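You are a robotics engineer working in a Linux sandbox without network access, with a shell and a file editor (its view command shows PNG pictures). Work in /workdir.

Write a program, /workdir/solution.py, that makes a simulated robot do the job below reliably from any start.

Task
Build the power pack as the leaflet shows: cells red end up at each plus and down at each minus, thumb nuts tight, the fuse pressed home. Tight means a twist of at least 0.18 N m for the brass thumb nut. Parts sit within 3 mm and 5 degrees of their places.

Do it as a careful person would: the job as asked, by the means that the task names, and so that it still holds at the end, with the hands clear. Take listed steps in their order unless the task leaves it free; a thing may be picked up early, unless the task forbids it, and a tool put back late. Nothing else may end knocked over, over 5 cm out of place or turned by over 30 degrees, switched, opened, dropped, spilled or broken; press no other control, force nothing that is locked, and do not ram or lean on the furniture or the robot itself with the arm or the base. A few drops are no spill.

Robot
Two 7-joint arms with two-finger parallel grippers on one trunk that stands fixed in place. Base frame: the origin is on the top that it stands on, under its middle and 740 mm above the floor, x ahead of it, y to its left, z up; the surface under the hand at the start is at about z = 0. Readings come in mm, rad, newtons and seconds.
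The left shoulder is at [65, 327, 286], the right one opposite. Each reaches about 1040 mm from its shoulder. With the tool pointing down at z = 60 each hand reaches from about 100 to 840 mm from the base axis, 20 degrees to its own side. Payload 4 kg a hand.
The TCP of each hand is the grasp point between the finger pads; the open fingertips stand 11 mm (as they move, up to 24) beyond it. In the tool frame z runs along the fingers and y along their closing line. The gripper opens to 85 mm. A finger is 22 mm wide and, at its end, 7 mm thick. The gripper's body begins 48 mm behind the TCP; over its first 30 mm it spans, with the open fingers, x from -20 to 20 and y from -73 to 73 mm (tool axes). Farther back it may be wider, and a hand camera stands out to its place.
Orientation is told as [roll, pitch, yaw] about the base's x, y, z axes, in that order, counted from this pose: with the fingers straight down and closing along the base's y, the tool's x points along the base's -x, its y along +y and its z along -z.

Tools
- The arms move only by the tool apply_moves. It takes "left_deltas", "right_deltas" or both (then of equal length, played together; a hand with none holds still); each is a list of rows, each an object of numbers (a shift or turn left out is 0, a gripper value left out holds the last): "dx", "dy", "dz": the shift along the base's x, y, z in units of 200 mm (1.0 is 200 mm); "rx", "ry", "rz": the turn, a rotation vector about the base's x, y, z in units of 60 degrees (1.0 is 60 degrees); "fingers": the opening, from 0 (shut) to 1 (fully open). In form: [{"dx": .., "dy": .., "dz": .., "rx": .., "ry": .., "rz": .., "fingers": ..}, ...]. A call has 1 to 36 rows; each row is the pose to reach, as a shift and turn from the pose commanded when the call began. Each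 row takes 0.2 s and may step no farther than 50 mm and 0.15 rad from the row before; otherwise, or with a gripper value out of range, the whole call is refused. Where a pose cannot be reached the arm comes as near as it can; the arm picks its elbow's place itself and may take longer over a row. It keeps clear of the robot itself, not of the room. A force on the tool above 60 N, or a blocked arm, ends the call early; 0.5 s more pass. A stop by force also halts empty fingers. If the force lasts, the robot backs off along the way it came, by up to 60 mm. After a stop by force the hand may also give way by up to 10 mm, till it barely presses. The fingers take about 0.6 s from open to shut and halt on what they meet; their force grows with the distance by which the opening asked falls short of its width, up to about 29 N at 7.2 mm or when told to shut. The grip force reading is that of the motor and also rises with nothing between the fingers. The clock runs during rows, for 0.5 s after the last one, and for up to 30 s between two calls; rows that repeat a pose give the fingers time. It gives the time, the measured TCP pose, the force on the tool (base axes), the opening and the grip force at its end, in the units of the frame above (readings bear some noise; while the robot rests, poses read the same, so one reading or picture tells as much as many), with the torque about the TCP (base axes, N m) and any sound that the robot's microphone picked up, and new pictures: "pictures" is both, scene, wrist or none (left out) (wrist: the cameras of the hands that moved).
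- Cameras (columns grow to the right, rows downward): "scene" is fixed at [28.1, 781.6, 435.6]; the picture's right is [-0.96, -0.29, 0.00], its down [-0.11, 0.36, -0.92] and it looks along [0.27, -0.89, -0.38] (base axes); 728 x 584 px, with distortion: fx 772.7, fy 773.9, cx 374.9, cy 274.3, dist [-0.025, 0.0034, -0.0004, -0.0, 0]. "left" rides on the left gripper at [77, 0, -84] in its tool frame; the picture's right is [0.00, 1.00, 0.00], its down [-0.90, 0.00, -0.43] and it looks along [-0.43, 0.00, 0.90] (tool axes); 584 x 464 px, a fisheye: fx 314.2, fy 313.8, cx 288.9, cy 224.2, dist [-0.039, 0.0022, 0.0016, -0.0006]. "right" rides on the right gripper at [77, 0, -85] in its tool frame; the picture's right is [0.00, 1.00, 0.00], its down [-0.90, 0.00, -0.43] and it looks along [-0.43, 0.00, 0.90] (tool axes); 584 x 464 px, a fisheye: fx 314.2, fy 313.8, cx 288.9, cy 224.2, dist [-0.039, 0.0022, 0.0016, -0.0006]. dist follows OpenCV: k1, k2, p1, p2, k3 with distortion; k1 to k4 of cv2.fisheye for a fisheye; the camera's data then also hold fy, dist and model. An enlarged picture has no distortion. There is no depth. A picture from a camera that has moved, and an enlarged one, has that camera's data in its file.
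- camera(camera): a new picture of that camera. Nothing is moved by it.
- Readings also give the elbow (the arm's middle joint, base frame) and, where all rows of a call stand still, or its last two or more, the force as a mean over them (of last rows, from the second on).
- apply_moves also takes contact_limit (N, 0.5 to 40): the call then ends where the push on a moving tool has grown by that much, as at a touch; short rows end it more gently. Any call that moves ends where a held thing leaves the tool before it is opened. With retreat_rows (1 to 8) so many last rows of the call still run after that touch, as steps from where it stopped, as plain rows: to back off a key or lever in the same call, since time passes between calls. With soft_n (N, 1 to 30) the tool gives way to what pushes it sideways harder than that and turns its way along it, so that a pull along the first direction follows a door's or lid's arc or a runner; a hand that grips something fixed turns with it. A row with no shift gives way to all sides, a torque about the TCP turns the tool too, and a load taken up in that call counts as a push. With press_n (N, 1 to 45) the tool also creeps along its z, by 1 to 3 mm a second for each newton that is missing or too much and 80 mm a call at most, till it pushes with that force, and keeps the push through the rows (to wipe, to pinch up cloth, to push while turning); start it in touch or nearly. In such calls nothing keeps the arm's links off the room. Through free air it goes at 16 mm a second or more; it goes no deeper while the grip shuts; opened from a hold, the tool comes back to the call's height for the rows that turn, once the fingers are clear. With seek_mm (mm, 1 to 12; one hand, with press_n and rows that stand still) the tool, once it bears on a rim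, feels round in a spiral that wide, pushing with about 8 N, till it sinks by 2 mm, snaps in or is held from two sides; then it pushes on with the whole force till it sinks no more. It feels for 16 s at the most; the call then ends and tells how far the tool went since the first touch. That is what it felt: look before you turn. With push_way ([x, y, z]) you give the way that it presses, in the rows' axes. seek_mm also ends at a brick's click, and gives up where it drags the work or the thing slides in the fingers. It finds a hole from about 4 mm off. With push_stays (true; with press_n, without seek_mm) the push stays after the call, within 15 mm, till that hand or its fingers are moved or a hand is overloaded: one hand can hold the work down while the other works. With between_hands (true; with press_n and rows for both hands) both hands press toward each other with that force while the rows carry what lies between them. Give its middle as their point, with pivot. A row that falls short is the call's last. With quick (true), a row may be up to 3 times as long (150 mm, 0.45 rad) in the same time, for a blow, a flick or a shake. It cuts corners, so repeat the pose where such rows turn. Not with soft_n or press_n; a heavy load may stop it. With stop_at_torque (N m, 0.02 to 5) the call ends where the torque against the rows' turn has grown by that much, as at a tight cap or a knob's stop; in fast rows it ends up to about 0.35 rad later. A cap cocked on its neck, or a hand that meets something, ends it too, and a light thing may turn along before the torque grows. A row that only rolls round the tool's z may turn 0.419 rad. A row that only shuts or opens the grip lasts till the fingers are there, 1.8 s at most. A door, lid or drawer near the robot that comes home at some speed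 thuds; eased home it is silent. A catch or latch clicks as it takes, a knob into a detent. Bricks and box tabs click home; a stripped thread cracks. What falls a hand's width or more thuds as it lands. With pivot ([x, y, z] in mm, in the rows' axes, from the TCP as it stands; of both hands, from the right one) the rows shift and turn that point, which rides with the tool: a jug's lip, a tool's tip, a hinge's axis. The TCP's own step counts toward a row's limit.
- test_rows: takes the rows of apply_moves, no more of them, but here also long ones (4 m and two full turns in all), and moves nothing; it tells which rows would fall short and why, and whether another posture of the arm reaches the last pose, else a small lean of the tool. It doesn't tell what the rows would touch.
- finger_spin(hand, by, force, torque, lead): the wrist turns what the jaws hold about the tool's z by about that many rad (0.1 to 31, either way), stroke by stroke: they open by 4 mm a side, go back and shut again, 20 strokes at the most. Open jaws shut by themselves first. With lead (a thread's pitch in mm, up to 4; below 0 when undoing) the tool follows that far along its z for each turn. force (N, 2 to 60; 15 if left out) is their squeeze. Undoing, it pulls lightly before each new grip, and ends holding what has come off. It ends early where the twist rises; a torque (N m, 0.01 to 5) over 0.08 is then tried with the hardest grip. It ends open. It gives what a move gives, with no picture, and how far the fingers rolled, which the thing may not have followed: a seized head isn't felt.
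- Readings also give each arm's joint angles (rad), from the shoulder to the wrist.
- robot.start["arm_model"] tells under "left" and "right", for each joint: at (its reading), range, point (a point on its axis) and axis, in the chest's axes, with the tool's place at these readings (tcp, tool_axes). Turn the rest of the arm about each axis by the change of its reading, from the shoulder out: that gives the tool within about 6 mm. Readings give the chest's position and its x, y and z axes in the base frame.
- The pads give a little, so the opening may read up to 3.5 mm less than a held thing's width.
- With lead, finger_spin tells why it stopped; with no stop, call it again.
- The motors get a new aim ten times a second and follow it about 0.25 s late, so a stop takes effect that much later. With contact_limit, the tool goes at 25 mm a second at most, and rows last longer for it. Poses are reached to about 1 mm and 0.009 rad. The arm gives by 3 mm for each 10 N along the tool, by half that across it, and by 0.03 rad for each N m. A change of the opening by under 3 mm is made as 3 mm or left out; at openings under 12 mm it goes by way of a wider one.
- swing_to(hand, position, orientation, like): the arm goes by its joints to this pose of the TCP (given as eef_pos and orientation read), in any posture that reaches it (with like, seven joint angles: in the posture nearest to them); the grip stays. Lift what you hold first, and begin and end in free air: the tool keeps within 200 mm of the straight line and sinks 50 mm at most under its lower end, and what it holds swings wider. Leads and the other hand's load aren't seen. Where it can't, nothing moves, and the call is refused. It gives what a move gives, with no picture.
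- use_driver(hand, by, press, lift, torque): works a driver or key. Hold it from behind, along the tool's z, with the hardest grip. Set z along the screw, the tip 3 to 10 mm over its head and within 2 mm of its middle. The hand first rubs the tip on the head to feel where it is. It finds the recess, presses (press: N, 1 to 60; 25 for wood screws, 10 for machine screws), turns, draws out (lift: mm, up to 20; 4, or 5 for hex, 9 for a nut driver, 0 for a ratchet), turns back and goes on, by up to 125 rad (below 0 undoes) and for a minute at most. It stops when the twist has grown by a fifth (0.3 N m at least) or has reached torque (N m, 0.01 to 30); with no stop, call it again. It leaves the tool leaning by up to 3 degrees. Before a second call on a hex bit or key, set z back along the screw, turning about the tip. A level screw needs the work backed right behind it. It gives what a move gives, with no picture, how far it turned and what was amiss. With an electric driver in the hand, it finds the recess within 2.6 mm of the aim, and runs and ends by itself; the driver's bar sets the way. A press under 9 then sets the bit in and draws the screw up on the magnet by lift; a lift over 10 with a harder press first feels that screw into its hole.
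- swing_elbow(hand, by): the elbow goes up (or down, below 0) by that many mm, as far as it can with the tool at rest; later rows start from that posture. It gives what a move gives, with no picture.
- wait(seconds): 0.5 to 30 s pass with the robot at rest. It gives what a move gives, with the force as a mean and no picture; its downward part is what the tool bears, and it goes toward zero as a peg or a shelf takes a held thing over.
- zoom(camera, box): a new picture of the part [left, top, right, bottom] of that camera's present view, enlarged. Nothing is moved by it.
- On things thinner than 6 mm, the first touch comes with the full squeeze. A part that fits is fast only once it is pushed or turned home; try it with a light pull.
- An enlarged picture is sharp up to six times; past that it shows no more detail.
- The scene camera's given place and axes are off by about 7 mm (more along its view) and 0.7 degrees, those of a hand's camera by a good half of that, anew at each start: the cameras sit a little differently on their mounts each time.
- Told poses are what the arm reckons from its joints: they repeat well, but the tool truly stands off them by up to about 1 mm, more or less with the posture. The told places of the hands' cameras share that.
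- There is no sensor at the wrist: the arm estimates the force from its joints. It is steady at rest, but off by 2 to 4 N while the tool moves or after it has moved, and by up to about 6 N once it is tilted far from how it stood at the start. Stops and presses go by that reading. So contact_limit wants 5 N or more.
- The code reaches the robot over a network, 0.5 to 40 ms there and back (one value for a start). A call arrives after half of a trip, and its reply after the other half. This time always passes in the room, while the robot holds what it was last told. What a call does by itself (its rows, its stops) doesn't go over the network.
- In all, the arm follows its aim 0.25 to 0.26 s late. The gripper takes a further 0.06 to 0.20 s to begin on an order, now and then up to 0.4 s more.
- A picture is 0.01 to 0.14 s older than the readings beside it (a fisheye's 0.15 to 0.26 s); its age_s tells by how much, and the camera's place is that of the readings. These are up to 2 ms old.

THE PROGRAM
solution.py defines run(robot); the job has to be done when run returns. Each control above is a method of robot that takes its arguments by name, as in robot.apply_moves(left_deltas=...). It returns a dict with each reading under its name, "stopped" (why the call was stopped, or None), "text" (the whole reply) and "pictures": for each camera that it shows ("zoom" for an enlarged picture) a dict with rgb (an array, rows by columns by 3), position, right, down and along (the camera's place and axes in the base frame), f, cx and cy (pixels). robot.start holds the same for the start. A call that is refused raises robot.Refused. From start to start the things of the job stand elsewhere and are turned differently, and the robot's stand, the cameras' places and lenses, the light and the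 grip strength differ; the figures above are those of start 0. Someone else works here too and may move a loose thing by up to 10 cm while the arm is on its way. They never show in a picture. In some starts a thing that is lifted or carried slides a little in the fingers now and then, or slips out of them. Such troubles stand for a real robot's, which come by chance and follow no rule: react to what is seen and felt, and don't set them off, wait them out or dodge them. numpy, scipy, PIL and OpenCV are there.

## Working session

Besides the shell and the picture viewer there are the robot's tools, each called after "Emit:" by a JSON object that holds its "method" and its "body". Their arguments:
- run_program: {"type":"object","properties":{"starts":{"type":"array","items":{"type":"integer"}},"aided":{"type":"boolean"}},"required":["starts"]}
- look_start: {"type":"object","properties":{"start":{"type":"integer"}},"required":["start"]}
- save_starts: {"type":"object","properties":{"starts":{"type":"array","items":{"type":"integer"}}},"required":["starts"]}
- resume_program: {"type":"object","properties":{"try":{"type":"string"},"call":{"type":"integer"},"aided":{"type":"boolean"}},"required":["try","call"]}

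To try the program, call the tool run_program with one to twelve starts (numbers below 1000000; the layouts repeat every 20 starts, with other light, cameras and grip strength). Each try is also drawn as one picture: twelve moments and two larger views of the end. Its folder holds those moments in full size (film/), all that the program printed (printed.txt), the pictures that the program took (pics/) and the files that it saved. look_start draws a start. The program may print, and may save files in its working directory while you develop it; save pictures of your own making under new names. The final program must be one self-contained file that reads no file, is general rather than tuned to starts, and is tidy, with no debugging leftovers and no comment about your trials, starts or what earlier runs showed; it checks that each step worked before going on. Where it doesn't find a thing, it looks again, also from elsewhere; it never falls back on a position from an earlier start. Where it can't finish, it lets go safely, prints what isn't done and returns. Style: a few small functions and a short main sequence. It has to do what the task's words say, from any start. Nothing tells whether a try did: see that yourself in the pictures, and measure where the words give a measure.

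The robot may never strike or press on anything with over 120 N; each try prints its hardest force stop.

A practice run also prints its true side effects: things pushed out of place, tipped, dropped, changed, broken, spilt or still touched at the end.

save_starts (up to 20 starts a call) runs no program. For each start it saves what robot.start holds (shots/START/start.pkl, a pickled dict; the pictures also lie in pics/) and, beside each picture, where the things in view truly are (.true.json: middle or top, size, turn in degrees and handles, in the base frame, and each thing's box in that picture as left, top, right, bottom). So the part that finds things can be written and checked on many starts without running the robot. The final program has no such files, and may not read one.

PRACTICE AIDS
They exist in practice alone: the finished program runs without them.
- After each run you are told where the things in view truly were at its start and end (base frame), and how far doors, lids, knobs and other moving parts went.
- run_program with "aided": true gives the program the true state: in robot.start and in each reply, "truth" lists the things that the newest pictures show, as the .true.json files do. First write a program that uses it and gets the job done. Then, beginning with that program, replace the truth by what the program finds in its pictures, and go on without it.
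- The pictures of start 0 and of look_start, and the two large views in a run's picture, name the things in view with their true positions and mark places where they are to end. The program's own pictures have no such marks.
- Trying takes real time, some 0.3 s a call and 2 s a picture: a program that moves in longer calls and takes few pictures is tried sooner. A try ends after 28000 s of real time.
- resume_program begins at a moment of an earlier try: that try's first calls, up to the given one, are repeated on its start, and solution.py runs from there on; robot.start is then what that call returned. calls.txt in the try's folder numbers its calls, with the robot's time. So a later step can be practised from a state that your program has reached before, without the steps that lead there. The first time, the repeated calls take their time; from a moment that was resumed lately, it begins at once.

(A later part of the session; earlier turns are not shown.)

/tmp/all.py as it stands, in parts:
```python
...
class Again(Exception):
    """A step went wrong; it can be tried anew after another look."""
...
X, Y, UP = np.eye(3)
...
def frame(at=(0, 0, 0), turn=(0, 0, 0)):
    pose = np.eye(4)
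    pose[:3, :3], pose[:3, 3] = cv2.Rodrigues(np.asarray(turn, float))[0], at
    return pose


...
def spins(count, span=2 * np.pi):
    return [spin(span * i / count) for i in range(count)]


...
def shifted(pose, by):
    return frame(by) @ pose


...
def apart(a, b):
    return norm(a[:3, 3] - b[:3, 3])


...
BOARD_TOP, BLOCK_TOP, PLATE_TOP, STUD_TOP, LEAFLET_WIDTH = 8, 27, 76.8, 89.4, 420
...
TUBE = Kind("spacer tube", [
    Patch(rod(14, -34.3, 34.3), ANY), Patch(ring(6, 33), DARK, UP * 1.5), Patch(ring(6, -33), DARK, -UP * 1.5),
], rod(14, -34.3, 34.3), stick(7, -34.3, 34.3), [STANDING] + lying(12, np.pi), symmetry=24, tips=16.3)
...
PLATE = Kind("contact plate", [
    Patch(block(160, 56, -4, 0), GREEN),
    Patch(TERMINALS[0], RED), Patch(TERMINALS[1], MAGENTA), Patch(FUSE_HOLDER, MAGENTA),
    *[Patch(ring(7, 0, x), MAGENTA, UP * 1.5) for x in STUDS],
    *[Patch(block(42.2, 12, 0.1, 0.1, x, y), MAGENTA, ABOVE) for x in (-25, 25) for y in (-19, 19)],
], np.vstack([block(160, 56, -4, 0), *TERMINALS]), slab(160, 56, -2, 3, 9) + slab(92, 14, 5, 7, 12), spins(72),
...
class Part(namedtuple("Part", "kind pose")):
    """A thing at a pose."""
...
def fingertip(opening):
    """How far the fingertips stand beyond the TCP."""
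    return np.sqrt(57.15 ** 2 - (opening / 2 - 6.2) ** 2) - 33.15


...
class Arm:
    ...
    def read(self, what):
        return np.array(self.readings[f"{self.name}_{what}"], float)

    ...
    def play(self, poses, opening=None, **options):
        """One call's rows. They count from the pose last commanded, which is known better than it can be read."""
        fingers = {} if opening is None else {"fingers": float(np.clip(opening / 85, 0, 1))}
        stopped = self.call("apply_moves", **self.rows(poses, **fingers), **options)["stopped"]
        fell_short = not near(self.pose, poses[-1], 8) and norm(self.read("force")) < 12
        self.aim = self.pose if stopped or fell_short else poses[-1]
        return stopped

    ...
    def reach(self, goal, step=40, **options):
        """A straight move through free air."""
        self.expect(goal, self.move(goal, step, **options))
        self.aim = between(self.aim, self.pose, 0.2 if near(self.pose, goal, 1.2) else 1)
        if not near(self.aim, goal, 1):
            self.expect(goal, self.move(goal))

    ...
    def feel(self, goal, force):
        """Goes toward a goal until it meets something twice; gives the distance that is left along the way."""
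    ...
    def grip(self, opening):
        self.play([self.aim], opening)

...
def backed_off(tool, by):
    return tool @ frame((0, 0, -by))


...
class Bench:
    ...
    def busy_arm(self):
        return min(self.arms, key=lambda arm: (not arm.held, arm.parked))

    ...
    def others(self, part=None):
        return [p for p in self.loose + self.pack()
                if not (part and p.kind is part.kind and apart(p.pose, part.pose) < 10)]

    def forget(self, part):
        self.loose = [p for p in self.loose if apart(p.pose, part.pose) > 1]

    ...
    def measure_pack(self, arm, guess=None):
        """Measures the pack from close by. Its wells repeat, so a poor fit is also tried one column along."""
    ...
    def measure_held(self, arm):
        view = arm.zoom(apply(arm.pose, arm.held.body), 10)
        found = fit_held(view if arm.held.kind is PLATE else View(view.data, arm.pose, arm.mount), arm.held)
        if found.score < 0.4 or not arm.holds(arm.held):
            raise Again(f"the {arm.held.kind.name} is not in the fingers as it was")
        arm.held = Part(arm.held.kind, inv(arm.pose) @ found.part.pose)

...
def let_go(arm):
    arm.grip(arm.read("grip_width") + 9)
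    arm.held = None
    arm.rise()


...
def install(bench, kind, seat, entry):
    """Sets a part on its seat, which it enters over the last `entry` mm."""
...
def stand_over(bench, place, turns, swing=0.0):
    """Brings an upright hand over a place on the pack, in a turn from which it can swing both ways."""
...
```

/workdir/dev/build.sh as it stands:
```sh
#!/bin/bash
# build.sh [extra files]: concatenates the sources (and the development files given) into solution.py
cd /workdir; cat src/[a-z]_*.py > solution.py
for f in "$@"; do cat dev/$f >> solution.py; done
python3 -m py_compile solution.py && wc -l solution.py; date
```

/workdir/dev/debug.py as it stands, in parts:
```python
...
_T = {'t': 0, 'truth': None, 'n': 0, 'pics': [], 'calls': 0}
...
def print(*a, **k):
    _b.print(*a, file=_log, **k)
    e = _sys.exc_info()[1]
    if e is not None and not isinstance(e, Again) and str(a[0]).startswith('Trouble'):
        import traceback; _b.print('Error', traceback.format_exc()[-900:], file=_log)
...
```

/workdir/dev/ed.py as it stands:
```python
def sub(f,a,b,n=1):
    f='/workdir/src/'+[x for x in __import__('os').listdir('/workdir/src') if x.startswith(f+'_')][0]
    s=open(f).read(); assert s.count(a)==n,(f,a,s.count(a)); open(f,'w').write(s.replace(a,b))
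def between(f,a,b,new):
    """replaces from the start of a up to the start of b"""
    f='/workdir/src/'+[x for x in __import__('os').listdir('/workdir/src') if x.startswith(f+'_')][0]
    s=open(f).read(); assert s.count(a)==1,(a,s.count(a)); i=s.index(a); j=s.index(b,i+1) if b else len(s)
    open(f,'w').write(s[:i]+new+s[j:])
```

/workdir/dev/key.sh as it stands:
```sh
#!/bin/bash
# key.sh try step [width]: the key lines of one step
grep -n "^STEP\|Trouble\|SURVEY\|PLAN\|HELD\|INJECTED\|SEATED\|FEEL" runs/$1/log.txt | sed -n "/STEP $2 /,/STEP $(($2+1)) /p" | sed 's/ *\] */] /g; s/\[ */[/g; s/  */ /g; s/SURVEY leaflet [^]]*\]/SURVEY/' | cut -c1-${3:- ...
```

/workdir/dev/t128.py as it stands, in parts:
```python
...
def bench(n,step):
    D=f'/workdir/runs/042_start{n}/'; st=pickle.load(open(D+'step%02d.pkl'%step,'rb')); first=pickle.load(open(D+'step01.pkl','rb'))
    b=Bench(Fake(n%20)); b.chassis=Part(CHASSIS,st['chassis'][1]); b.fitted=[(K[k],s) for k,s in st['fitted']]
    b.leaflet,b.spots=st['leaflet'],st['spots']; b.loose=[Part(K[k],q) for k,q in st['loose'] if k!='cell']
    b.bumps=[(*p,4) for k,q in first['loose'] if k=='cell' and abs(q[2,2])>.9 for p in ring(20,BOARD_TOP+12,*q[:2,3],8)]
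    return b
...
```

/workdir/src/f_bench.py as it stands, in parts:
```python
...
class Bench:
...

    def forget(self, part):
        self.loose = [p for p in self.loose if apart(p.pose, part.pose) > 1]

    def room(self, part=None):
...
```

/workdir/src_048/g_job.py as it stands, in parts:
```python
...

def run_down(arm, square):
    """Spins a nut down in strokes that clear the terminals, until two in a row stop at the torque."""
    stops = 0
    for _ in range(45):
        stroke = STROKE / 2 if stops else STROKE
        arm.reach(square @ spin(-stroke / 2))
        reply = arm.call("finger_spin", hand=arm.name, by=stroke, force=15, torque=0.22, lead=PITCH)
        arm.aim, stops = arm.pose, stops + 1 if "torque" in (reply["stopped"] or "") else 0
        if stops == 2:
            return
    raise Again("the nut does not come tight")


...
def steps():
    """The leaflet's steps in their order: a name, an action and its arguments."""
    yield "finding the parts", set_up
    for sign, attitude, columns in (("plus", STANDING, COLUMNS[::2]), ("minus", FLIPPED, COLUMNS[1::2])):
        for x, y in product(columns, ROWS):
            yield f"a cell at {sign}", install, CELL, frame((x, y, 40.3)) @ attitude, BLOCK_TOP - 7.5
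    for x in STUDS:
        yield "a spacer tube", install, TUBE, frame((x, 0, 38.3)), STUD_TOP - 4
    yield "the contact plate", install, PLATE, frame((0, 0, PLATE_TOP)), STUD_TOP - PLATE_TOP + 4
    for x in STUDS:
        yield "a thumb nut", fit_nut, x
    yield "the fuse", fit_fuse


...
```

```bash
cd /workdir && python3 - <<'E'
exec(open('dev/ed.py').read())
sub('g','''def run_down(arm, square):''','''def feels_tube(bench, x):
    """Whether a tube is on a stud, by the width at which the fingers shut on it."""
    arm, tool = stand_over(bench, (x, 0, 60), spins(2))
    arm.grip(38)
    left = arm.feel(backed_off(tool, fingertip(TUBE.width)), 7)
    if left < 3.5:
        arm.grip(0)
    width = arm.read("grip_width")
    let_go(arm)
    return abs(width - TUBE.width) < 3


def fit_tube(bench, x):
    """Slides a tube down a stud, unless one that fell has already gone down it."""
    seat = frame((x, 0, 38.3))
    if bench.attempt and not bench.busy_arm.held and feels_tube(bench, x):
        bench.forget(Part(TUBE, bench.chassis.pose @ seat), 12)
        bench.fitted.append((TUBE, seat))
    else:
        install(bench, TUBE, seat, STUD_TOP - 4)


def run_down(arm, square):''')
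sub('g','''        yield "a spacer tube", install, TUBE, frame((x, 0, 38.3)), STUD_TOP - 4
''','''        yield "a spacer tube", fit_tube, x
''')
sub('f','''    def forget(self, part):
        self.loose = [p for p in self.loose if apart(p.pose, part.pose) > 1]
''','''    def forget(self, part):
        self.loose = self.others(part, self.loose)
''') if 0 else None
sub('f','''    def forget(self, part):
        self.loose = [p for p in self.loose if apart(p.pose, part.pose) > 1]
''','''    def forget(self, part, within=1):
        self.loose = [p for p in self.loose if apart(p.pose, part.pose) > within]
''')
E
cat > dev/exp17.py <<'E'
# development only: lets go of carried parts right over their seats
_line_up = line_up
def line_up(bench, arm, seat, entry):
    if 'rng' not in _T:
        rng = _T['rng'] = np.random.default_rng(int(abs(arm.mount[:3, 3]).sum() * 1e4))
        _T['todo'] = {int(rng.integers(1, 9)), int(rng.integers(9, 11)), 11, int(rng.integers(12, 14)), 14}
    rng, step, kind = _T['rng'], _T.get('step'), arm.held.kind
    if step in _T['todo']:
        _T['todo'].remove(step)
        mode = rng.choice(['hover', 'descent'] + ['side'] * (kind is PLATE))
        if mode == 'side': arm.reach(arm.aim @ frame((0, rng.uniform(5, 75), 0)))
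        if mode == 'descent':
            bench.measure_pack(arm); bench.measure_held(arm)
            tool = bench.chassis.pose @ seat @ inv(arm.held.pose)
            arm.reach(between(arm.aim, shifted(tool, UP * (entry + 3)), rng.uniform(0.3, 1)))
        arm.play([arm.aim] * 3, arm.read('grip_width') + 3); arm.grip(0)
        print('  INJECTED: the held thing left the tool', kind.name, mode, arm.aim[:3, 3], 'w', arm.read('grip_width'))
        raise Again('injected drop')
    return _line_up(bench, arm, seat, entry)
E
dev/build.sh debug.py exp17.py
```

```text
1654 solution.py
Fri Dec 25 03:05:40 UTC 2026
```

Emit:
{"method": "run_program", "body": {"starts": [220,221,222,223,225,227,228,230,231,233,234,238], "aided": true}}

```text
start 220: the program ran to its end; ended at 2164 s after 956 calls; force stops 0; side effects: none; picture: runs/050_start220/film.png
truly, at the start (base frame, mm): power pack chassis middle [226.0, 34.0, 45.0], turned -150.0 degrees; pack cell middle [258.0, 332.0, 41.0], turned -92.0 degrees; pack cell middle [256.0, 262.0, 41.0], turned -92.0 degrees; pack cell middle [308.0, 330.0, 41.0], turned -92.0 degrees; pack cell middle [306.0, 260.0, 41.0], turned -92.0 degrees; pack cell middle [358.0, 329.0, 41.0], turned -92.0 degrees; pack cell middle [356.0, 259.0, 41.0], turned -92.0 degrees; pack cell middle [408.0, 327.0, 41.0], turned -92.0 degrees; pack cell middle [406.0, 257.0, 41.0], turned -92.0 degrees; contact plate middle [422.0, -225.0, 28.0], turned -92.0 degrees; spacer tube middle [329.0, -171.0, 42.0], turned -92.0 degrees; spacer tube middle [325.0, -271.0, 42.0], turned -92.0 degrees; brass thumb nut middle [195.0, -127.0, 16.0], turned 7.0 degrees; brass thumb nut middle [196.0, -320.0, 16.0], turned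 -49.0 degrees; yellow fuse middle [235.0, -265.0, 13.0], turned -18.0 degrees; pack parts board middle [327.0, -221.0, 14.0], turned -92.0 degrees
truly, at the end (base frame, mm): power pack chassis middle [227.0, 35.0, 45.0], turned -153.0 degrees; pack cell middle [229.0, 57.0, 40.0], turned -4.0 degrees; pack cell middle [185.0, 34.0, 40.0], turned 66.0 degrees; pack cell middle [207.0, 46.0, 40.0], turned -178.0 degrees; pack cell middle [252.0, 69.0, 40.0], turned -137.0 degrees; contact plate middle [226.0, 35.0, 81.0], turned -154.0 degrees; spacer tube middle [287.0, 66.0, 38.0], turned -59.0 degrees; spacer tube middle [166.0, 5.0, 38.0], turned -88.0 degrees; brass thumb nut middle [166.0, 4.0, 84.0], turned -28.0 degrees; brass thumb nut middle [287.0, 66.0, 84.0], turned -96.0 degrees; yellow fuse middle [226.0, 35.0, 93.0], turned -154.0 degrees; blue work shirt middle [296.0, 691.0, 41.0], its own corners (two of the hem, then the upper outer ends) [[340.0, 826.0, 2.0], [314.0, 690.0, 1.0], [220.0, 776.0, 3.0], [374.0, 760.0, 1.0]], the middle of its top edge [288.0, 552.0, 9.0], 13% lying open

start 221: the program ran to its end; ended at 1801 s after 820 calls; force stops 0; side effects: none; picture: runs/050_start221/film.png
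truly, at the start (base frame, mm): power pack chassis middle [274.0, -62.0, 45.0], turned -48.0 degrees; pack cell middle [205.0, 240.0, 41.0], turned -113.0 degrees; pack cell middle [254.0, 174.0, 41.0], turned -89.0 degrees; pack cell middle [303.0, 245.0, 41.0], turned -89.0 degrees; pack cell middle [304.0, 175.0, 41.0], turned -89.0 degrees; pack cell middle [353.0, 246.0, 41.0], turned -89.0 degrees; pack cell middle [354.0, 176.0, 41.0], turned -89.0 degrees; pack cell middle [403.0, 247.0, 41.0], turned -89.0 degrees; pack cell middle [456.0, 164.0, 41.0], turned 24.0 degrees; contact plate middle [430.0, -316.0, 28.0], turned -90.0 degrees; spacer tube middle [335.0, -266.0, 42.0], turned -90.0 degrees; spacer tube middle [335.0, -366.0, 42.0], turned -90.0 degrees; brass thumb nut middle [247.0, -213.0, 16.0], turned 113.0 degrees; brass thumb nut middle [199.0, -394.0, 16.0], turned 137.0 degrees; yellow fuse middle [208.0, -312.0, 13.0], turned -55.0 degrees; power pack leaflet middle [610.0, -60.0, 133.0], turned -90.0 degrees
truly, at the end (base frame, mm): power pack chassis middle [274.0, -63.0, 45.0], turned -51.0 degrees; pack cell middle [297.0, -61.0, 40.0], turned -156.0 degrees; pack cell middle [281.0, -42.0, 40.0], turned -96.0 degrees; pack cell middle [312.0, -80.0, 40.0], turned -93.0 degrees; pack cell middle [284.0, -103.0, 40.0], turned -93.0 degrees; pack cell middle [268.0, -84.0, 40.0], turned -129.0 degrees; pack cell middle [265.0, -22.0, 40.0], turned -126.0 degrees; pack cell middle [252.0, -65.0, 40.0], turned -35.0 degrees; pack cell middle [237.0, -45.0, 40.0], turned 18.0 degrees; contact plate middle [275.0, -64.0, 81.0], turned -52.0 degrees; spacer tube middle [231.0, -10.0, 38.0], turned -29.0 degrees; brass thumb nut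 middle [232.0, -10.0, 84.0], turned 90.0 degrees; yellow fuse middle [275.0, -64.0, 93.0], turned -52.0 degrees; blue work shirt middle [296.0, 591.0, 41.0], its own corners (two of the hem, then the upper outer ends) [[340.0, 726.0, 2.0], [314.0, 590.0, 1.0], [220.0, 676.0, 3.0], [374.0, 660.0, 1.0]], the middle of its top edge [288.0, 452.0, 9.0], 13% lying open

start 222: the program ran to its end; ended at 2320 s after 1017 calls; force stops 0; side effects: none; picture: runs/050_start222/film.png
truly, at the start (base frame, mm): power pack chassis middle [270.0, -74.0, 45.0], turned -135.0 degrees; pack cell middle [265.0, 243.0, 41.0], turned -92.0 degrees; pack cell middle [262.0, 173.0, 41.0], turned -92.0 degrees; pack cell middle [315.0, 241.0, 41.0], turned -92.0 degrees; pack cell middle [312.0, 171.0, 41.0], turned -92.0 degrees; pack cell middle [364.0, 239.0, 41.0], turned -92.0 degrees; pack cell middle [362.0, 169.0, 41.0], turned -92.0 degrees; pack cell middle [414.0, 237.0, 41.0], turned -92.0 degrees; pack cell middle [412.0, 167.0, 41.0], turned -92.0 degrees; contact plate middle [431.0, -331.0, 28.0], turned -94.0 degrees; spacer tube middle [339.0, -275.0, 42.0], turned -94.0 degrees; spacer tube middle [333.0, -375.0, 42.0], turned -94.0 degrees; brass thumb nut middle [252.0, -215.0, 16.0], turned 25.0 degrees; brass thumb nut middle [191.0, -425.0, 16.0], turned 104.0 degrees; yellow fuse middle [206.0, -272.0, 13.0], turned -44.0 degrees; pack parts board middle [336.0, -325.0, 14.0], turned -94.0 degrees
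truly, at the end (base frame, mm): power pack chassis middle [269.0, -73.0, 45.0], turned -138.0 degrees; pack cell middle [253.0, -111.0, 40.0], turned -96.0 degrees; pack cell middle [229.0, -84.0, 40.0], turned -98.0 degrees; pack cell middle [248.0, -67.0, 40.0], turned -111.0 degrees; pack cell middle [267.0, -50.0, 40.0], turned -158.0 degrees; pack cell middle [285.0, -34.0, 40.0], turned -82.0 degrees; contact plate middle [268.0, -73.0, 81.0], turned -139.0 degrees; spacer tube middle [218.0, -117.0, 38.0], turned -97.0 degrees; spacer tube middle [320.0, -27.0, 38.0], turned 28.0 degrees; brass thumb nut middle [320.0, -27.0, 84.0], turned -27.0 degrees; brass thumb nut middle [218.0, -118.0, 84.0], turned 36.0 degrees; yellow fuse middle [269.0, -73.0, 95.0], turned 41.0 degrees; blue work shirt middle [296.0, 590.0, 41.0], its own corners (two of the hem, then the upper outer ends) [[340.0, 726.0, 2.0], [314.0, 590.0, 1.0], [220.0, 676.0, 3.0], [374.0, 660.0, 1.0]], the middle of its top edge [288.0, 452.0, 9.0], 13% lying open

start 223: the program ran to its end; ended at 2398 s after 991 calls; force stops 0; side effects: none; picture: runs/050_start223/film.png
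truly, at the start (base frame, mm): power pack chassis middle [389.0, -32.0, 45.0], turned -155.0 degrees; pack cell middle [253.0, 297.0, 41.0], turned -86.0 degrees; pack cell middle [258.0, 227.0, 41.0], turned -86.0 degrees; pack cell middle [303.0, 300.0, 41.0], turned -86.0 degrees; pack cell middle [308.0, 231.0, 41.0], turned -86.0 degrees; pack cell middle [353.0, 304.0, 41.0], turned -86.0 degrees; pack cell middle [358.0, 234.0, 41.0], turned -86.0 degrees; pack cell middle [403.0, 308.0, 41.0], turned -86.0 degrees; pack cell middle [393.0, 260.0, 41.0], turned -42.0 degrees; contact plate middle [432.0, -272.0, 28.0], turned -91.0 degrees; spacer tube middle [337.0, -221.0, 42.0], turned -91.0 degrees; spacer tube middle [336.0, -321.0, 42.0], turned -91.0 degrees; brass thumb nut middle [240.0, -221.0, 16.0], turned -177.0 degrees; brass thumb nut middle [226.0, -358.0, 16.0], turned -162.0 degrees; yellow fuse middle [233.0, -301.0, 13.0], turned -40.0 degrees; power pack leaflet middle [610.0, -10.0, 133.0], turned -90.0 degrees
truly, at the end (base frame, mm): power pack chassis middle [388.0, -31.0, 45.0], turned -156.0 degrees; pack cell middle [383.0, -53.0, 40.0], turned -97.0 degrees; pack cell middle [392.0, -10.0, 40.0], turned 176.0 degrees; pack cell middle [407.0, -42.0, 40.0], turned -94.0 degrees; pack cell middle [346.0, -30.0, 40.0], turned -94.0 degrees; pack cell middle [414.0, 0.0, 40.0], turned -125.0 degrees; pack cell middle [369.0, -20.0, 40.0], turned -89.0 degrees; pack cell middle [361.0, -63.0, 40.0], turned -133.0 degrees; pack cell middle [429.0, -33.0, 40.0], turned -3.0 degrees; contact plate middle [441.0, -279.0, 28.0], turned -90.0 degrees; spacer tube middle [439.0, 32.0, 11.0], turned -163.0 degrees; spacer tube middle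 [450.0, -4.0, 52.0], turned -93.0 degrees; brass thumb nut middle [246.0, -222.0, 16.0], turned -178.0 degrees; brass thumb nut middle [230.0, -359.0, 16.0], turned -162.0 degrees; yellow fuse middle [238.0, -302.0, 13.0], turned -41.0 degrees; blue work shirt middle [296.0, 641.0, 41.0], its own corners (two of the hem, then the upper outer ends) [[340.0, 776.0, 2.0], [314.0, 640.0, 1.0], [220.0, 726.0, 3.0], [374.0, 710.0, 1.0]], the middle of its top edge [288.0, 502.0, 9.0], 13% lying open

start 225: the program ran to its end; ended at 2115 s after 952 calls; force stops 0; side effects: none; picture: runs/050_start225/film.png
truly, at the start (base frame, mm): power pack chassis middle [329.0, -46.0, 45.0], turned 77.0 degrees; pack cell middle [256.0, 238.0, 41.0], turned -92.0 degrees; pack cell middle [254.0, 168.0, 41.0], turned -92.0 degrees; pack cell middle [306.0, 237.0, 41.0], turned -92.0 degrees; pack cell middle [304.0, 167.0, 41.0], turned -92.0 degrees; pack cell middle [356.0, 236.0, 41.0], turned -92.0 degrees; pack cell middle [354.0, 166.0, 41.0], turned -92.0 degrees; pack cell middle [406.0, 234.0, 41.0], turned -92.0 degrees; pack cell middle [469.0, 142.0, 41.0], turned -90.0 degrees; contact plate middle [429.0, -295.0, 28.0], turned -88.0 degrees; spacer tube middle [332.0, -249.0, 42.0], turned -88.0 degrees; spacer tube middle [336.0, -349.0, 42.0], turned -88.0 degrees; brass thumb nut middle [242.0, -232.0, 16.0], turned -88.0 degrees; brass thumb nut middle [197.0, -360.0, 16.0], turned 21.0 degrees; yellow fuse middle [232.0, -271.0, 13.0], turned -164.0 degrees; pack parts board middle [334.0, -299.0, 14.0], turned -88.0 degrees
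truly, at the end (base frame, mm): power pack chassis middle [330.0, -46.0, 45.0], turned 76.0 degrees; pack cell middle [316.0, -30.0, 40.0], turned -87.0 degrees; pack cell middle [309.0, -54.0, 40.0], turned -121.0 degrees; pack cell middle [322.0, -5.0, 40.0], turned -92.0 degrees; pack cell middle [303.0, -78.0, 40.0], turned -16.0 degrees; contact plate middle [331.0, -45.0, 81.0], turned 75.0 degrees; spacer tube middle [347.0, 20.0, 38.0], turned 48.0 degrees; brass thumb nut middle [347.0, 20.0, 84.0], turned -136.0 degrees; brass thumb nut middle [314.0, -112.0, 84.0], turned -19.0 degrees; yellow fuse middle [330.0, -46.0, 93.0], turned 75.0 degrees; blue work shirt middle [296.0, 591.0, 41.0], its own corners (two of the hem, then the upper outer ends) [[340.0, 726.0, 2.0], [314.0, 590.0, 1.0], [220.0, 676.0, 3.0], [374.0, 660.0, 1.0]], the middle of its top edge [288.0, 452.0, 9.0], 13% lying open

start 227: the program ran to its end; ended at 924 s after 483 calls; force stops 0; side effects: none; picture: runs/050_start227/film.png
truly, at the start (base frame, mm): power pack chassis middle [228.0, -96.0, 45.0], turned 173.0 degrees; pack cell middle [192.0, 222.0, 41.0], turned -139.0 degrees; pack cell middle [256.0, 155.0, 41.0], turned -87.0 degrees; pack cell middle [302.0, 228.0, 41.0], turned -87.0 degrees; pack cell middle [306.0, 158.0, 41.0], turned -87.0 degrees; pack cell middle [352.0, 230.0, 41.0], turned -87.0 degrees; pack cell middle [356.0, 160.0, 41.0], turned -87.0 degrees; pack cell middle [402.0, 232.0, 41.0], turned -87.0 degrees; pack cell middle [406.0, 162.0, 41.0], turned -87.0 degrees; contact plate middle [430.0, -316.0, 28.0], turned -90.0 degrees; spacer tube middle [335.0, -266.0, 42.0], turned -90.0 degrees; spacer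 tube middle [335.0, -366.0, 42.0], turned -90.0 degrees; brass thumb nut middle [232.0, -276.0, 16.0], turned -24.0 degrees; brass thumb nut middle [229.0, -415.0, 16.0], turned -23.0 degrees; yellow fuse middle [202.0, -323.0, 13.0], turned 123.0 degrees; pack parts board middle [335.0, -316.0, 14.0], turned -90.0 degrees
truly, at the end (base frame, mm): power pack chassis middle [228.0, -96.0, 45.0], turned 173.0 degrees; pack cell middle [213.0, -112.0, 40.0], turned -147.0 degrees; pack cell middle [379.0, -61.0, 33.0], turned 33.0 degrees; pack cell middle [302.0, 228.0, 41.0], turned -87.0 degrees; pack cell middle [306.0, 158.0, 41.0], turned -87.0 degrees; pack cell middle [267.0, -83.0, 40.0], turned -143.0 degrees; pack cell middle [218.0, -77.0, 40.0], turned -93.0 degrees; pack cell middle [242.0, -79.0, 40.0], turned -55.0 degrees; pack cell middle [263.0, -118.0, 40.0], turned -63.0 degrees; contact plate middle [430.0, -316.0, 28.0], turned -90.0 degrees; spacer tube middle [335.0, -266.0, 42.0], turned -90.0 degrees; spacer tube middle [335.0, -366.0, 42.0], turned -90.0 degrees; brass thumb nut middle [232.0, -276.0, 16.0], turned -24.0 degrees; brass thumb nut middle [229.0, -415.0, 16.0], turned -23.0 degrees; yellow fuse middle [202.0, -323.0, 13.0], turned 123.0 degrees; blue work shirt middle [296.0, 591.0, 41.0], its own corners (two of the hem, then the upper outer ends) [[340.0, 726.0, 2.0], [314.0, 590.0, 1.0], [220.0, 676.0, 3.0], [374.0, 660.0, 1.0]], the middle of its top edge [288.0, 452.0, 9.0], 13% lying open

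start 228: the program ran to its end; ended at 2701 s after 1154 calls; force stops 0; side effects: none; picture: runs/050_start228/film.png
truly, at the start (base frame, mm): power pack chassis middle [367.0, -23.0, 45.0], turned -69.0 degrees; pack cell middle [224.0, 274.0, 41.0], turned 28.0 degrees; pack cell middle [258.0, 218.0, 41.0], turned -85.0 degrees; pack cell middle [302.0, 292.0, 41.0], turned -85.0 degrees; pack cell middle [308.0, 222.0, 41.0], turned -85.0 degrees; pack cell middle [352.0, 296.0, 41.0], turned -85.0 degrees; pack cell middle [357.0, 226.0, 41.0], turned -85.0 degrees; pack cell middle [402.0, 300.0, 41.0], turned -85.0 degrees; pack cell middle [407.0, 230.0, 41.0], turned -85.0 degrees; contact plate middle [430.0, -266.0, 28.0], turned -90.0 degrees; spacer tube middle [335.0, -216.0, 42.0], turned -90.0 degrees; spacer tube middle [335.0, -316.0, 42.0], turned -90.0 degrees; brass thumb nut middle [228.0, -156.0, 16.0], turned -133.0 degrees; brass thumb nut middle [236.0, -316.0, 16.0], turned -100.0 degrees; yellow fuse middle [209.0, -264.0, 13.0], turned -142.0 degrees; pack parts board middle [335.0, -266.0, 14.0], turned -90.0 degrees
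truly, at the end (base frame, mm): power pack chassis middle [367.0, -22.0, 45.0], turned -70.0 degrees; pack cell middle [345.0, -17.0, 40.0], turned -95.0 degrees; pack cell middle [337.0, 7.0, 40.0], turned -97.0 degrees; pack cell middle [354.0, -40.0, 40.0], turned -83.0 degrees; contact plate middle [367.0, -23.0, 81.0], turned -71.0 degrees; spacer tube middle [343.0, 42.0, 38.0], turned -87.0 degrees; brass thumb nut middle [343.0, 42.0, 84.0], turned -126.0 degrees; yellow fuse middle [367.0, -24.0, 93.0], turned 109.0 degrees; blue work shirt middle [296.0, 640.0, 41.0], its own corners (two of the hem, then the upper outer ends) [[340.0, 776.0, 2.0], [314.0, 640.0, 1.0], [220.0, 726.0, 3.0], [374.0, 710.0, 1.0]], the middle of its top edge [288.0, 502.0, 9.0], 13% lying open

start 230: the program ran to its end; ended at 989 s after 539 calls; force stops 0; side effects: none; picture: runs/050_start230/film.png
truly, at the start (base frame, mm): power pack chassis middle [219.0, -20.0, 45.0], turned 63.0 degrees; pack cell middle [251.0, 286.0, 41.0], turned -87.0 degrees; pack cell middle [255.0, 216.0, 41.0], turned -87.0 degrees; pack cell middle [301.0, 288.0, 41.0], turned -87.0 degrees; pack cell middle [304.0, 218.0, 41.0], turned -87.0 degrees; pack cell middle [351.0, 291.0, 41.0], turned -87.0 degrees; pack cell middle [354.0, 221.0, 41.0], turned -87.0 degrees; pack cell middle [401.0, 293.0, 41.0], turned -87.0 degrees; pack cell middle [404.0, 224.0, 41.0], turned -87.0 degrees; contact plate middle [430.0, -266.0, 28.0], turned -90.0 degrees; spacer tube middle [335.0, -216.0, 42.0], turned -90.0 degrees; spacer tube middle [335.0, -316.0, 42.0], turned -90.0 degrees; brass thumb nut middle [191.0, -172.0, 16.0], turned 114.0 degrees; brass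 thumb nut middle [205.0, -362.0, 16.0], turned 9.0 degrees; yellow fuse middle [197.0, -254.0, 13.0], turned -90.0 degrees; pack parts board middle [335.0, -266.0, 14.0], turned -90.0 degrees
truly, at the end (base frame, mm): power pack chassis middle [219.0, -20.0, 45.0], turned 63.0 degrees; pack cell middle [209.0, -1.0, 40.0], turned -92.0 degrees; pack cell middle [198.0, -23.0, 40.0], turned 33.0 degrees; pack cell middle [301.0, 288.0, 41.0], turned -87.0 degrees; pack cell middle [320.0, -60.0, 33.0], turned -152.0 degrees; pack cell middle [186.0, -46.0, 40.0], turned -159.0 degrees; pack cell middle [241.0, -17.0, 40.0], turned -99.0 degrees; pack cell middle [229.0, -40.0, 40.0], turned -98.0 degrees; pack cell middle [218.0, -62.0, 40.0], turned -85.0 degrees; contact plate middle [430.0, -266.0, 28.0], turned -90.0 degrees; spacer tube middle [335.0, -216.0, 42.0], turned -90.0 degrees; spacer tube middle [335.0, -316.0, 42.0], turned -90.0 degrees; brass thumb nut middle [191.0, -172.0, 16.0], turned 114.0 degrees; brass thumb nut middle [205.0, -362.0, 16.0], turned 9.0 degrees; yellow fuse middle [197.0, -254.0, 13.0], turned -90.0 degrees; blue work shirt middle [296.0, 641.0, 41.0], its own corners (two of the hem, then the upper outer ends) [[340.0, 776.0, 2.0], [314.0, 640.0, 1.0], [220.0, 726.0, 3.0], [374.0, 710.0, 1.0]], the middle of its top edge [288.0, 502.0, 9.0], 13% lying open

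start 231: the program ran to its end; ended at 2598 s after 1111 calls; force stops 0; side effects: none; picture: runs/050_start231/film.png
truly, at the start (base frame, mm): power pack chassis middle [214.0, -23.0, 45.0], turned 58.0 degrees; pack cell middle [256.0, 299.0, 41.0], turned -87.0 degrees; pack cell middle [260.0, 229.0, 41.0], turned -87.0 degrees; pack cell middle [306.0, 302.0, 41.0], turned -87.0 degrees; pack cell middle [310.0, 232.0, 41.0], turned -87.0 degrees; pack cell middle [356.0, 305.0, 41.0], turned -87.0 degrees; pack cell middle [360.0, 235.0, 41.0], turned -87.0 degrees; pack cell middle [406.0, 308.0, 41.0], turned -87.0 degrees; pack cell middle [410.0, 238.0, 41.0], turned -87.0 degrees; contact plate middle [423.0, -293.0, 28.0], turned -97.0 degrees; spacer tube middle [335.0, -231.0, 42.0], turned -97.0 degrees; spacer tube middle [322.0, -330.0, 42.0], turned -97.0 degrees; brass thumb nut middle [206.0, -162.0, 16.0], turned -35.0 degrees; brass thumb nut middle [196.0, -313.0, 16.0], turned 40.0 degrees; yellow fuse middle [213.0, -263.0, 13.0], turned -63.0 degrees; power pack leaflet middle [610.0, -3.0, 133.0], turned -92.0 degrees
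truly, at the end (base frame, mm): power pack chassis middle [215.0, -24.0, 45.0], turned 56.0 degrees; pack cell middle [220.0, 17.0, 40.0], turned -159.0 degrees; contact plate middle [215.0, -25.0, 81.0], turned 55.0 degrees; spacer tube middle [177.0, -81.0, 38.0], turned -77.0 degrees; spacer tube middle [253.0, 32.0, 38.0], turned 49.0 degrees; brass thumb nut middle [253.0, 32.0, 84.0], turned -63.0 degrees; brass thumb nut middle [177.0, -81.0, 84.0], turned 16.0 degrees; yellow fuse middle [215.0, -24.0, 93.0], turned 55.0 degrees; blue work shirt middle [296.0, 640.0, 41.0], its own corners (two of the hem, then the upper outer ends) [[340.0, 776.0, 2.0], [314.0, 640.0, 1.0], [220.0, 726.0, 3.0], [374.0, 710.0, 1.0]], the middle of its top edge [288.0, 502.0, 9.0], 13% lying open

start 233: the program ran to its end; ended at 2142 s after 966 calls; force stops 0; side effects: none; picture: runs/050_start233/film.png
truly, at the start (base frame, mm): power pack chassis middle [216.0, -3.0, 45.0], turned -126.0 degrees; pack cell middle [261.0, 269.0, 41.0], turned -89.0 degrees; pack cell middle [263.0, 199.0, 41.0], turned -89.0 degrees; pack cell middle [311.0, 270.0, 41.0], turned -89.0 degrees; pack cell middle [313.0, 200.0, 41.0], turned -89.0 degrees; pack cell middle [361.0, 271.0, 41.0], turned -89.0 degrees; pack cell middle [363.0, 201.0, 41.0], turned -89.0 degrees; pack cell middle [411.0, 272.0, 41.0], turned -89.0 degrees; pack cell middle [413.0, 202.0, 41.0], turned -89.0 degrees; contact plate middle [420.0, -249.0, 28.0], turned -86.0 degrees; spacer tube middle [322.0, -206.0, 42.0], turned -86.0 degrees; spacer tube middle [329.0, -306.0, 42.0], turned -86.0 degrees; brass thumb nut middle [193.0, -183.0, 16.0], turned 165.0 degrees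; brass thumb nut middle [214.0, -342.0, 16.0], turned 111.0 degrees; yellow fuse middle [201.0, -245.0, 13.0], turned 106.0 degrees; pack cells board middle [337.0, 236.0, 12.0], turned -89.0 degrees
truly, at the end (base frame, mm): power pack chassis middle [214.0, -2.0, 45.0], turned -129.0 degrees; pack cell middle [220.0, -24.0, 40.0], turned -89.0 degrees; pack cell middle [176.0, -21.0, 40.0], turned -174.0 degrees; pack cell middle [235.0, -4.0, 40.0], turned -173.0 degrees; pack cell middle [204.0, -43.0, 40.0], turned -124.0 degrees; pack cell middle [223.0, 38.0, 40.0], turned -111.0 degrees; pack cell middle [192.0, -2.0, 40.0], turned -97.0 degrees; pack cell middle [207.0, 18.0, 40.0], turned -152.0 degrees; contact plate middle [213.0, -3.0, 81.0], turned -129.0 degrees; spacer tube middle [171.0, -55.0, 38.0], turned -94.0 degrees; spacer tube middle [256.0, 50.0, 38.0], turned -111.0 degrees; brass thumb nut middle [171.0, -56.0, 84.0], turned 137.0 degrees; brass thumb nut middle [256.0, 51.0, 84.0], turned 83.0 degrees; yellow fuse middle [213.0, -4.0, 93.0], turned 51.0 degrees; blue work shirt middle [296.0, 640.0, 41.0], its own corners (two of the hem, then the upper outer ends) [[340.0, 776.0, 2.0], [314.0, 640.0, 1.0], [220.0, 726.0, 3.0], [374.0, 710.0, 1.0]], the middle of its top edge [288.0, 502.0, 9.0], 13% lying open

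start 234: the program ran to its end; ended at 1965 s after 899 calls; force stops 0; side effects: none; picture: runs/050_start234/film.png
truly, at the start (base frame, mm): power pack chassis middle [339.0, -94.0, 45.0], turned 5.0 degrees; pack cell middle [261.0, 248.0, 41.0], turned -92.0 degrees; pack cell middle [258.0, 178.0, 41.0], turned -92.0 degrees; pack cell middle [311.0, 246.0, 41.0], turned -92.0 degrees; pack cell middle [308.0, 176.0, 41.0], turned -92.0 degrees; pack cell middle [361.0, 244.0, 41.0], turned -92.0 degrees; pack cell middle [358.0, 175.0, 41.0], turned -92.0 degrees; pack cell middle [411.0, 243.0, 41.0], turned -92.0 degrees; pack cell middle [408.0, 173.0, 41.0], turned -92.0 degrees; contact plate middle [426.0, -303.0, 28.0], turned -91.0 degrees; spacer tube middle [331.0, -253.0, 42.0], turned -91.0 degrees; spacer tube middle [330.0, -353.0, 42.0], turned -91.0 degrees; brass thumb nut middle [217.0, -255.0, 16.0], turned 167.0 degrees; brass thumb nut middle [213.0, -412.0, 16.0], turned 173.0 degrees; yellow fuse middle [207.0, -309.0, 13.0], turned -146.0 degrees; pack parts board middle [331.0, -303.0, 14.0], turned -91.0 degrees
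truly, at the end (base frame, mm): power pack chassis middle [339.0, -94.0, 45.0], turned 3.0 degrees; pack cell middle [326.0, -77.0, 40.0], turned 61.0 degrees; pack cell middle [301.0, -78.0, 40.0], turned -147.0 degrees; pack cell middle [351.0, -76.0, 40.0], turned -91.0 degrees; pack cell middle [376.0, -74.0, 40.0], turned -104.0 degrees; contact plate middle [340.0, -94.0, 81.0], turned 2.0 degrees; spacer tube middle [271.0, -98.0, 38.0], turned -95.0 degrees; spacer tube middle [407.0, -91.0, 38.0], turned -49.0 degrees; brass thumb nut middle [271.0, -98.0, 84.0], turned 145.0 degrees; brass thumb nut middle [407.0, -91.0, 84.0], turned 138.0 degrees; yellow fuse middle [340.0, -94.0, 93.0], turned 1.0 degrees; blue work shirt middle [296.0, 591.0, 41.0], its own corners (two of the hem, then the upper outer ends) [[340.0, 726.0, 2.0], [314.0, 590.0, 1.0], [220.0, 676.0, 3.0], [374.0, 660.0, 1.0]], the middle of its top edge [288.0, 452.0, 9.0], 13% lying open

start 238: the program ran to its end; ended at 2515 s after 1067 calls; force stops 0; side effects: none; picture: runs/050_start238/film.png
truly, at the start (base frame, mm): power pack chassis middle [159.0, 40.0, 45.0], turned 85.0 degrees; pack cell middle [214.0, 319.0, 41.0], turned -89.0 degrees; pack cell middle [215.0, 249.0, 41.0], turned -89.0 degrees; pack cell middle [264.0, 320.0, 41.0], turned -89.0 degrees; pack cell middle [265.0, 250.0, 41.0], turned -89.0 degrees; pack cell middle [314.0, 321.0, 41.0], turned -89.0 degrees; pack cell middle [315.0, 251.0, 41.0], turned -89.0 degrees; pack cell middle [364.0, 322.0, 41.0], turned -89.0 degrees; pack cell middle [430.0, 244.0, 41.0], turned 29.0 degrees; contact plate middle [372.0, -200.0, 28.0], turned -89.0 degrees; spacer tube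 middle [276.0, -152.0, 42.0], turned -89.0 degrees; spacer tube middle [278.0, -252.0, 42.0], turned -89.0 degrees; brass thumb nut middle [177.0, -173.0, 16.0], turned 15.0 degrees; brass thumb nut middle [168.0, -284.0, 16.0], turned -88.0 degrees; yellow fuse middle [155.0, -243.0, 13.0], turned -89.0 degrees; power pack leaflet middle [560.0, 40.0, 133.0], turned -90.0 degrees
truly, at the end (base frame, mm): power pack chassis middle [159.0, 40.0, 45.0], turned 83.0 degrees; pack cell middle [178.0, 50.0, 40.0], turned -98.0 degrees; pack cell middle [139.0, 30.0, 40.0], turned 53.0 degrees; pack cell middle [182.0, 75.0, 40.0], turned -100.0 degrees; pack cell middle [146.0, 79.0, 40.0], turned -99.0 degrees; pack cell middle [142.0, 55.0, 40.0], turned -153.0 degrees; pack cell middle [136.0, 5.0, 40.0], turned -141.0 degrees; pack cell middle [175.0, 25.0, 40.0], turned 100.0 degrees; pack cell middle [172.0, 0.0, 40.0], turned 21.0 degrees; contact plate middle [159.0, 41.0, 81.0], turned 82.0 degrees; spacer tube middle [151.0, -28.0, 38.0], turned -98.0 degrees; spacer tube middle [168.0, 107.0, 38.0], turned -47.0 degrees; brass thumb nut middle [167.0, 107.0, 84.0], turned -31.0 degrees; brass thumb nut middle [151.0, -28.0, 84.0], turned -170.0 degrees; yellow fuse middle [159.0, 40.0, 93.0], turned 83.0 degrees; blue work shirt middle [246.0, 691.0, 41.0], its own corners (two of the hem, then the upper outer ends) [[290.0, 826.0, 2.0], [264.0, 690.0, 1.0], [170.0, 776.0, 3.0], [324.0, 760.0, 1.0]], the middle of its top edge [238.0, 552.0, 9.0], 13% lying open
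```

```bash
cd /workdir; for s in 220 221 222 223 225 227 228 230 231 233 234 238; do echo "== $s: $(awk '/^STEP/{s=$2} /INJECTED/{printf "[%s %s] ", s, ($10=="hover"||$10=="descent"||$10=="side")?$10:$9} /^Trouble/{n[s]++} /Not done/{printf "NOTDONE "} /^Error/{printf "ERR "} END{for(k in n) printf "%s:%d ",k,n[k]}' runs/050_start$s/log.txt)"; done
```

```text
== 220: [3 descent] [9 descent] [11 hover] [12 hover] [14 descent] 3:1 9:1 11:2 12:1 14:2 
== 221: [3 descent] [10 descent] [11 hover] [12 hover] [14 hover] 3:1 10:1 11:1 12:1 14:1 
== 222: [1 descent] [9 hover] [11 hover] [13 hover] [14 hover] 1:1 9:3 11:1 12:1 13:1 14:4 
== 223: [3 hover] [9 hover] ERR NOTDONE 3:1 9:1 10:14 
== 225: [7 descent] [9 hover] [13 hover] [14 hover] 7:1 9:1 11:2 13:1 14:2 
== 227: [5 hover] NOTDONE 5:14 
== 228: [4 descent] [10 descent] [11 descent] [12 hover] [14 descent] 2:1 4:1 6:1 8:2 10:1 11:1 12:1 14:2 
== 230: [6 hover] NOTDONE 6:14 
== 231: [8 hover] [9 hover] [11 side] [13 descent] [14 hover] 8:1 9:1 11:10 13:1 14:2 
== 233: [8 descent] [9 descent] [11 descent] [13 hover] [14 descent] 8:1 9:1 11:2 12:2 13:1 14:2 
== 234: [4 descent] [10 hover] [11 hover] [12 hover] [14 hover] 4:1 10:1 11:1 12:1 14:4 
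== 238: [3 hover] [10 hover] [11 hover] [13 hover] [14 descent] 3:2 4:1 10:1 11:3 13:1 14:5 
```

```bash
cd /workdir && dev/key.sh 050_start227 5 170 | head -24; echo; dev/key.sh 050_start230 6 170 | head -24; echo; dev/key.sh 050_start223 9 170 | head -20;  dev/key.sh 050_start223 10 170 | head -24; grep -A12 "^Error" runs/050_start223/log.txt | head -16
```

```text
358:STEP 5 install cell real 570
360: PLAN cell [402.5 235. 40.5] [242.21 -79.46 40.22] ('right', 0.68, 'lean', 0, 0) 9.7s 
393: PLAN cell [401.76 232.68 40.5] [242.21 -79.46 40.22] ('right', 0.63, 'lean', 0, 0) 7.5s 
398: FEEL left -0.6
402: HELD cell s=0.76 d [-0.17 -0.04 -0.06] turn [0.4 0.1 -0.] 
406: INJECTED: the held thing left the tool cell hover [242.6 -79.32 188.34] w 0.0
407:Trouble: injected drop.
421:SURVEY spots 44 [('cont', 434, -320, 1), ('cell', 302, 227, -1), ('cell', 307, 157, -1), ('cell', 255, 155, -1), ('cell', 250, -92, 0), ('fuse', 205, -322, 0), ('thum
422: PLAN cell [250. -92.5 85.95] [242.53 -79.8 40.48] None 1.5s 
423: PLAN cell [250. -92.5 85.95] [240. 0. 36.5] ('left', 13.37, 'lean', 42, 48) 77.4s 
486:Trouble: the cell is not where it was.
499:SURVEY spots 41 [('cont', 434, -320, 1), ('cell', 255, 155, -1), ('cell', 302, 227, -1), ('cell', 305, 157, -1), ('cell', 415, -282, 1), ('fuse', 207, -322, 0), ('thu
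500: PLAN cell [255. 155. 40.5] [241.79 -80.15 40.39] ('right', 0.76, 'lean', 0, 0) 17.2s 
533: PLAN cell [255.44 154.83 40.5] [241.79 -80.15 40.39] ('right', 0.63, 'lean', 0, 0) 9.7s 
538: FEEL left -0.1
542: HELD cell s=0.75 d [0.09 0.06 -0.02] turn [0.2 0.1 0.] 
559: HELD cell s=0.73 d [0.02 -0.01 0.04] turn [0. -0. 0.] 
561:Trouble: the right hand did not get there: stopped in row 2 (right hand): the force on the tool changed by as much as was asked; the commanded pose now lies on the ro
589: HELD cell s=0.68 d [-0.22 0.26 -0.11] turn [-0.7 -0.4 -0.] 
591:Trouble: the right hand did not get there: stopped in row 2 (right hand): the force on the tool changed by as much as was asked; the commanded pose now lies on the ro
600: FEEL left 3.9
603: PLAN cell [399.57 -80.27 32.38] [242.59 -79.41 40.1] ('right', 0.63, 'lean', 0, 0) 11.7s 
636: PLAN cell [399.08 -81.04 32.53] [242.59 -79.41 40.1] ('right', 0.62, 'lean', 0, 0) 11.5s 
641: FEEL left -0.1

406:STEP 6 install cell real 634
413: PLAN cell [255. 215. 40.5] [198.25 -23.05 40.81] ('right', 2.59, 'lean', 0, 0) 14.3s 
446: PLAN cell [254.42 215.45 40.5] [198.25 -23.05 40.81] ('right', 1.67, 'lean', 0, 0) 9.1s 
451: FEEL left -0.3
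468: HELD cell s=0.73 d [-0.11 -0.07 -0.15] turn [0.6 0.2 -0.] 
472: INJECTED: the held thing left the tool cell hover [198.06 -22.77 188.58] w 0.0
473:Trouble: injected drop.
485:SURVEY spots 51 [('cont', 434, -268, 1), ('cell', 305, 217, -1), ('cell', 300, 290, -1), ('cell', 197, -22, -1), ('fuse', 190, -255, 0), ('thum', 190, -172, 1), ('thu
486: PLAN cell [197.5 -22.5 40.5] [197.3 -24.16 40.33] ('left', 2.11, 'lean', 0, 0) 13.5s 
519: PLAN cell [198.41 -23.23 40.5] [197.3 -24.16 40.33] ('left', 2.73, 'lean', 0, 0) 7.1s 
525: FEEL left 10.0
527:Trouble: the fingers did not close on the cell.
540:SURVEY spots 45 [('cont', 434, -264, 1), ('cell', 305, 217, -1), ('cell', 300, 290, -1), ('cell', 197, -22, -1), ('fuse', 192, -255, 0), ('thum', 205, -362, 1), ('thu
541: PLAN cell [197.5 -22.5 40.5] [198.32 -23.41 39.9] None 4.2s 
542: PLAN cell [197.5 -22.5 40.5] [320. -60. 36.5] None 2.5s 
543:Trouble: no cell is within reach.
556:SURVEY spots 56 [('cont', 438, -268, 1), ('cell', 305, 217, -1), ('cell', 302, 287, -1), ('cell', 417, -232, 1), ('fuse', 192, -255, 0), ('thum', 205, -362, 1), ('thu
559: PLAN cell [305. 217.5 40.5] [196.31 -23.92 40.71] ('left', 2.13, 'lean', 10, 10) 19.1s 
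592: PLAN cell [304.76 219.07 40.5] [196.31 -23.92 40.71] ('left', 1.65, 'lean', 10, 10) 11.0s 
597: FEEL left 0.2
601: HELD cell s=0.78 d [0.2 -0.06 -0.04] turn [0.3 0.3 -0.1] 
605: HELD cell s=0.76 d [0.02 0.03 -0.08] turn [0. 0. -0.] 
607:Trouble: the left hand did not get there: stopped in row 2 (left hand): the force on the tool changed by as much as was asked; the commanded pose now lies on the row'
614: FEEL left 3.8

648:STEP 9 fit_tube real 1174
650: PLAN spacer tube [337.5 -222.5 42.3] [449.91 -3.73 38.95] ('left', 0.1, 'lean', 0, 0) 8.8s 
670: PLAN spacer tube [336.34 -221.92 42.3] [449.91 -3.73 38.95] ('left', 0.09, 'lean', 0, 0) 8.3s 
676: FEEL left -0.4
680: HELD spacer tube s=0.89 d [-0.34 0.27 -0.25] turn [-0.5 0.3 0.] 
684: INJECTED: the held thing left the tool spacer tube hover [450.37 -3.78 191.67] w 0.0
685:Trouble: injected drop.
697:SURVEY spots 41 [('cont', 438, -276, 1), ('fuse', 230, -305, 0), ('thum', 227, -357, 1), ('thum', 242, -220, 1), ('spac', 337, -320, 1), ('spac', 417, -285, 0)] 
702: FEEL left -0.1
706: PLAN spacer tube [337.5 -320. 42.3] [450.28 -2.86 38.76] ('right', 0.65, 'lean', 10, 10) 9.3s 
726: PLAN spacer tube [336.54 -321.4 42.3] [450.28 -2.86 38.76] ('right', 0.57, 'lean', 10, 10) 8.2s 
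731: FEEL left 0.0
735: HELD spacer tube s=0.84 d [0.14 0.17 -0.05] turn [0.1 0.1 -0.] 
739: HELD spacer tube s=0.77 d [0.04 -0. -0.05] turn [0.2 0.1 -0.] 
743: FEEL left 14.9
750: SEATED spacer tube True at [450.65 -2.81 39.32] up truth spacer tube [451.0, -3.0, 52.0] 1
751:STEP 10 fit_tube real 1636
751:STEP 10 fit_tube real 1636
753: PLAN spacer tube [417.5 -285. 15.] [327.41 -60.31 38.75] None 0.6s 
754: PLAN spacer tube [417.5 -285. 15.] [260. -100. 38.3] ('right', 22.15, 'lean', 10, 10) 11.8s 
840:Trouble: the spacer tube is not where it was.
855:SURVEY spots 42 [('cont', 438, -276, 1), ('fuse', 230, -302, 0), ('thum', 227, -357, 1), ('thum', 240, -220, 1), ('spac', 200, -187, 0)] 
862: FEEL left -0.7
866: PLAN spacer tube [200. -187.5 15.] [326.37 -61.31 39.6] None 0.8s 
868: PLAN spacer tube [200. -187.5 15.] [200. -100. 38.3] ('right', 15.48, 'lean', 42, 48) 31.5s 
906: PLAN spacer tube [196.39 -185.96 15.] [326.37 -61.31 39.6] None 0.7s 
907: PLAN spacer tube [196.39 -185.96 15.] [200. -100. 38.3] ('right', 14.69, 'lean', 42, 48) 18.6s 
912: FEEL left 0.3
915:Trouble: the fingers did not close on the spacer tube.
930:SURVEY spots 45 [('cont', 438, -272, 1), ('fuse', 230, -305, 0), ('thum', 227, -357, 1), ('thum', 240, -220, 1), ('spac', 200, -190, 0)] 
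935: FEEL left -0.9
939: PLAN spacer tube [200. -190. 15.] [326.36 -60.95 38.52] None 0.6s 
941: PLAN spacer tube [200. -190. 15.] [200. -100. 38.3] ('right', 15.31, 'lean', 42, 48) 25.7s 
1027: PLAN spacer tube [196.12 -186.54 15.] [326.36 -60.95 38.52] None 0.5s 
1028: PLAN spacer tube [196.12 -186.54 15.] [200. -100. 38.3] ('right', 14.61, 'lean', 42, 48) 12.9s 
1033: FEEL left 0.1
1036:Trouble: the fingers did not close on the spacer tube.
1051:SURVEY spots 41 [('cont', 434, -272, 1), ('fuse', 230, -302, 0), ('thum', 227, -357, 1), ('thum', 240, -220, 1), ('spac', 455, -267, 0)] 
1056: FEEL left -0.1
1060: PLAN spacer tube [455. -267.5 15.] [325.93 -60.63 38.36] None 0.3s 
1061: PLAN spacer tube [455. -267.5 15.] [240. -80. 38.3] ('left', 22.44, 'lean', 20, 10) 7.0s 
Error , STUD_TOP - 4)
    ~~~~~~~^^^^^^^^^^^^^^^^^^^^^^^^^^^^^^^^^
  File "solution.py", line 1302, in install
    arm, seat = carry_to(bench, kind, seat)
                ~~~~~~~~^^^^^^^^^^^^^^^^^^^
  File "solution.py", line 1272, in carry_to
    arm = bench.busy_arm if bench.busy_arm.held else fetch(bench, kind, goals)
                                                     ~~~~~^^^^^^^^^^^^^^^^^^^^
  File "solution.py", line 1220, in fetch
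    _, arm, part, grasp, _ = confirmed_plan(bench, kind, goals)
                             ~~~~~~~~~~~~~~^^^^^^^^^^^^^^^^^^^^
  File "solution.py", line 1212, in confirmed_plan
    shove(bench, seen[-1])
```

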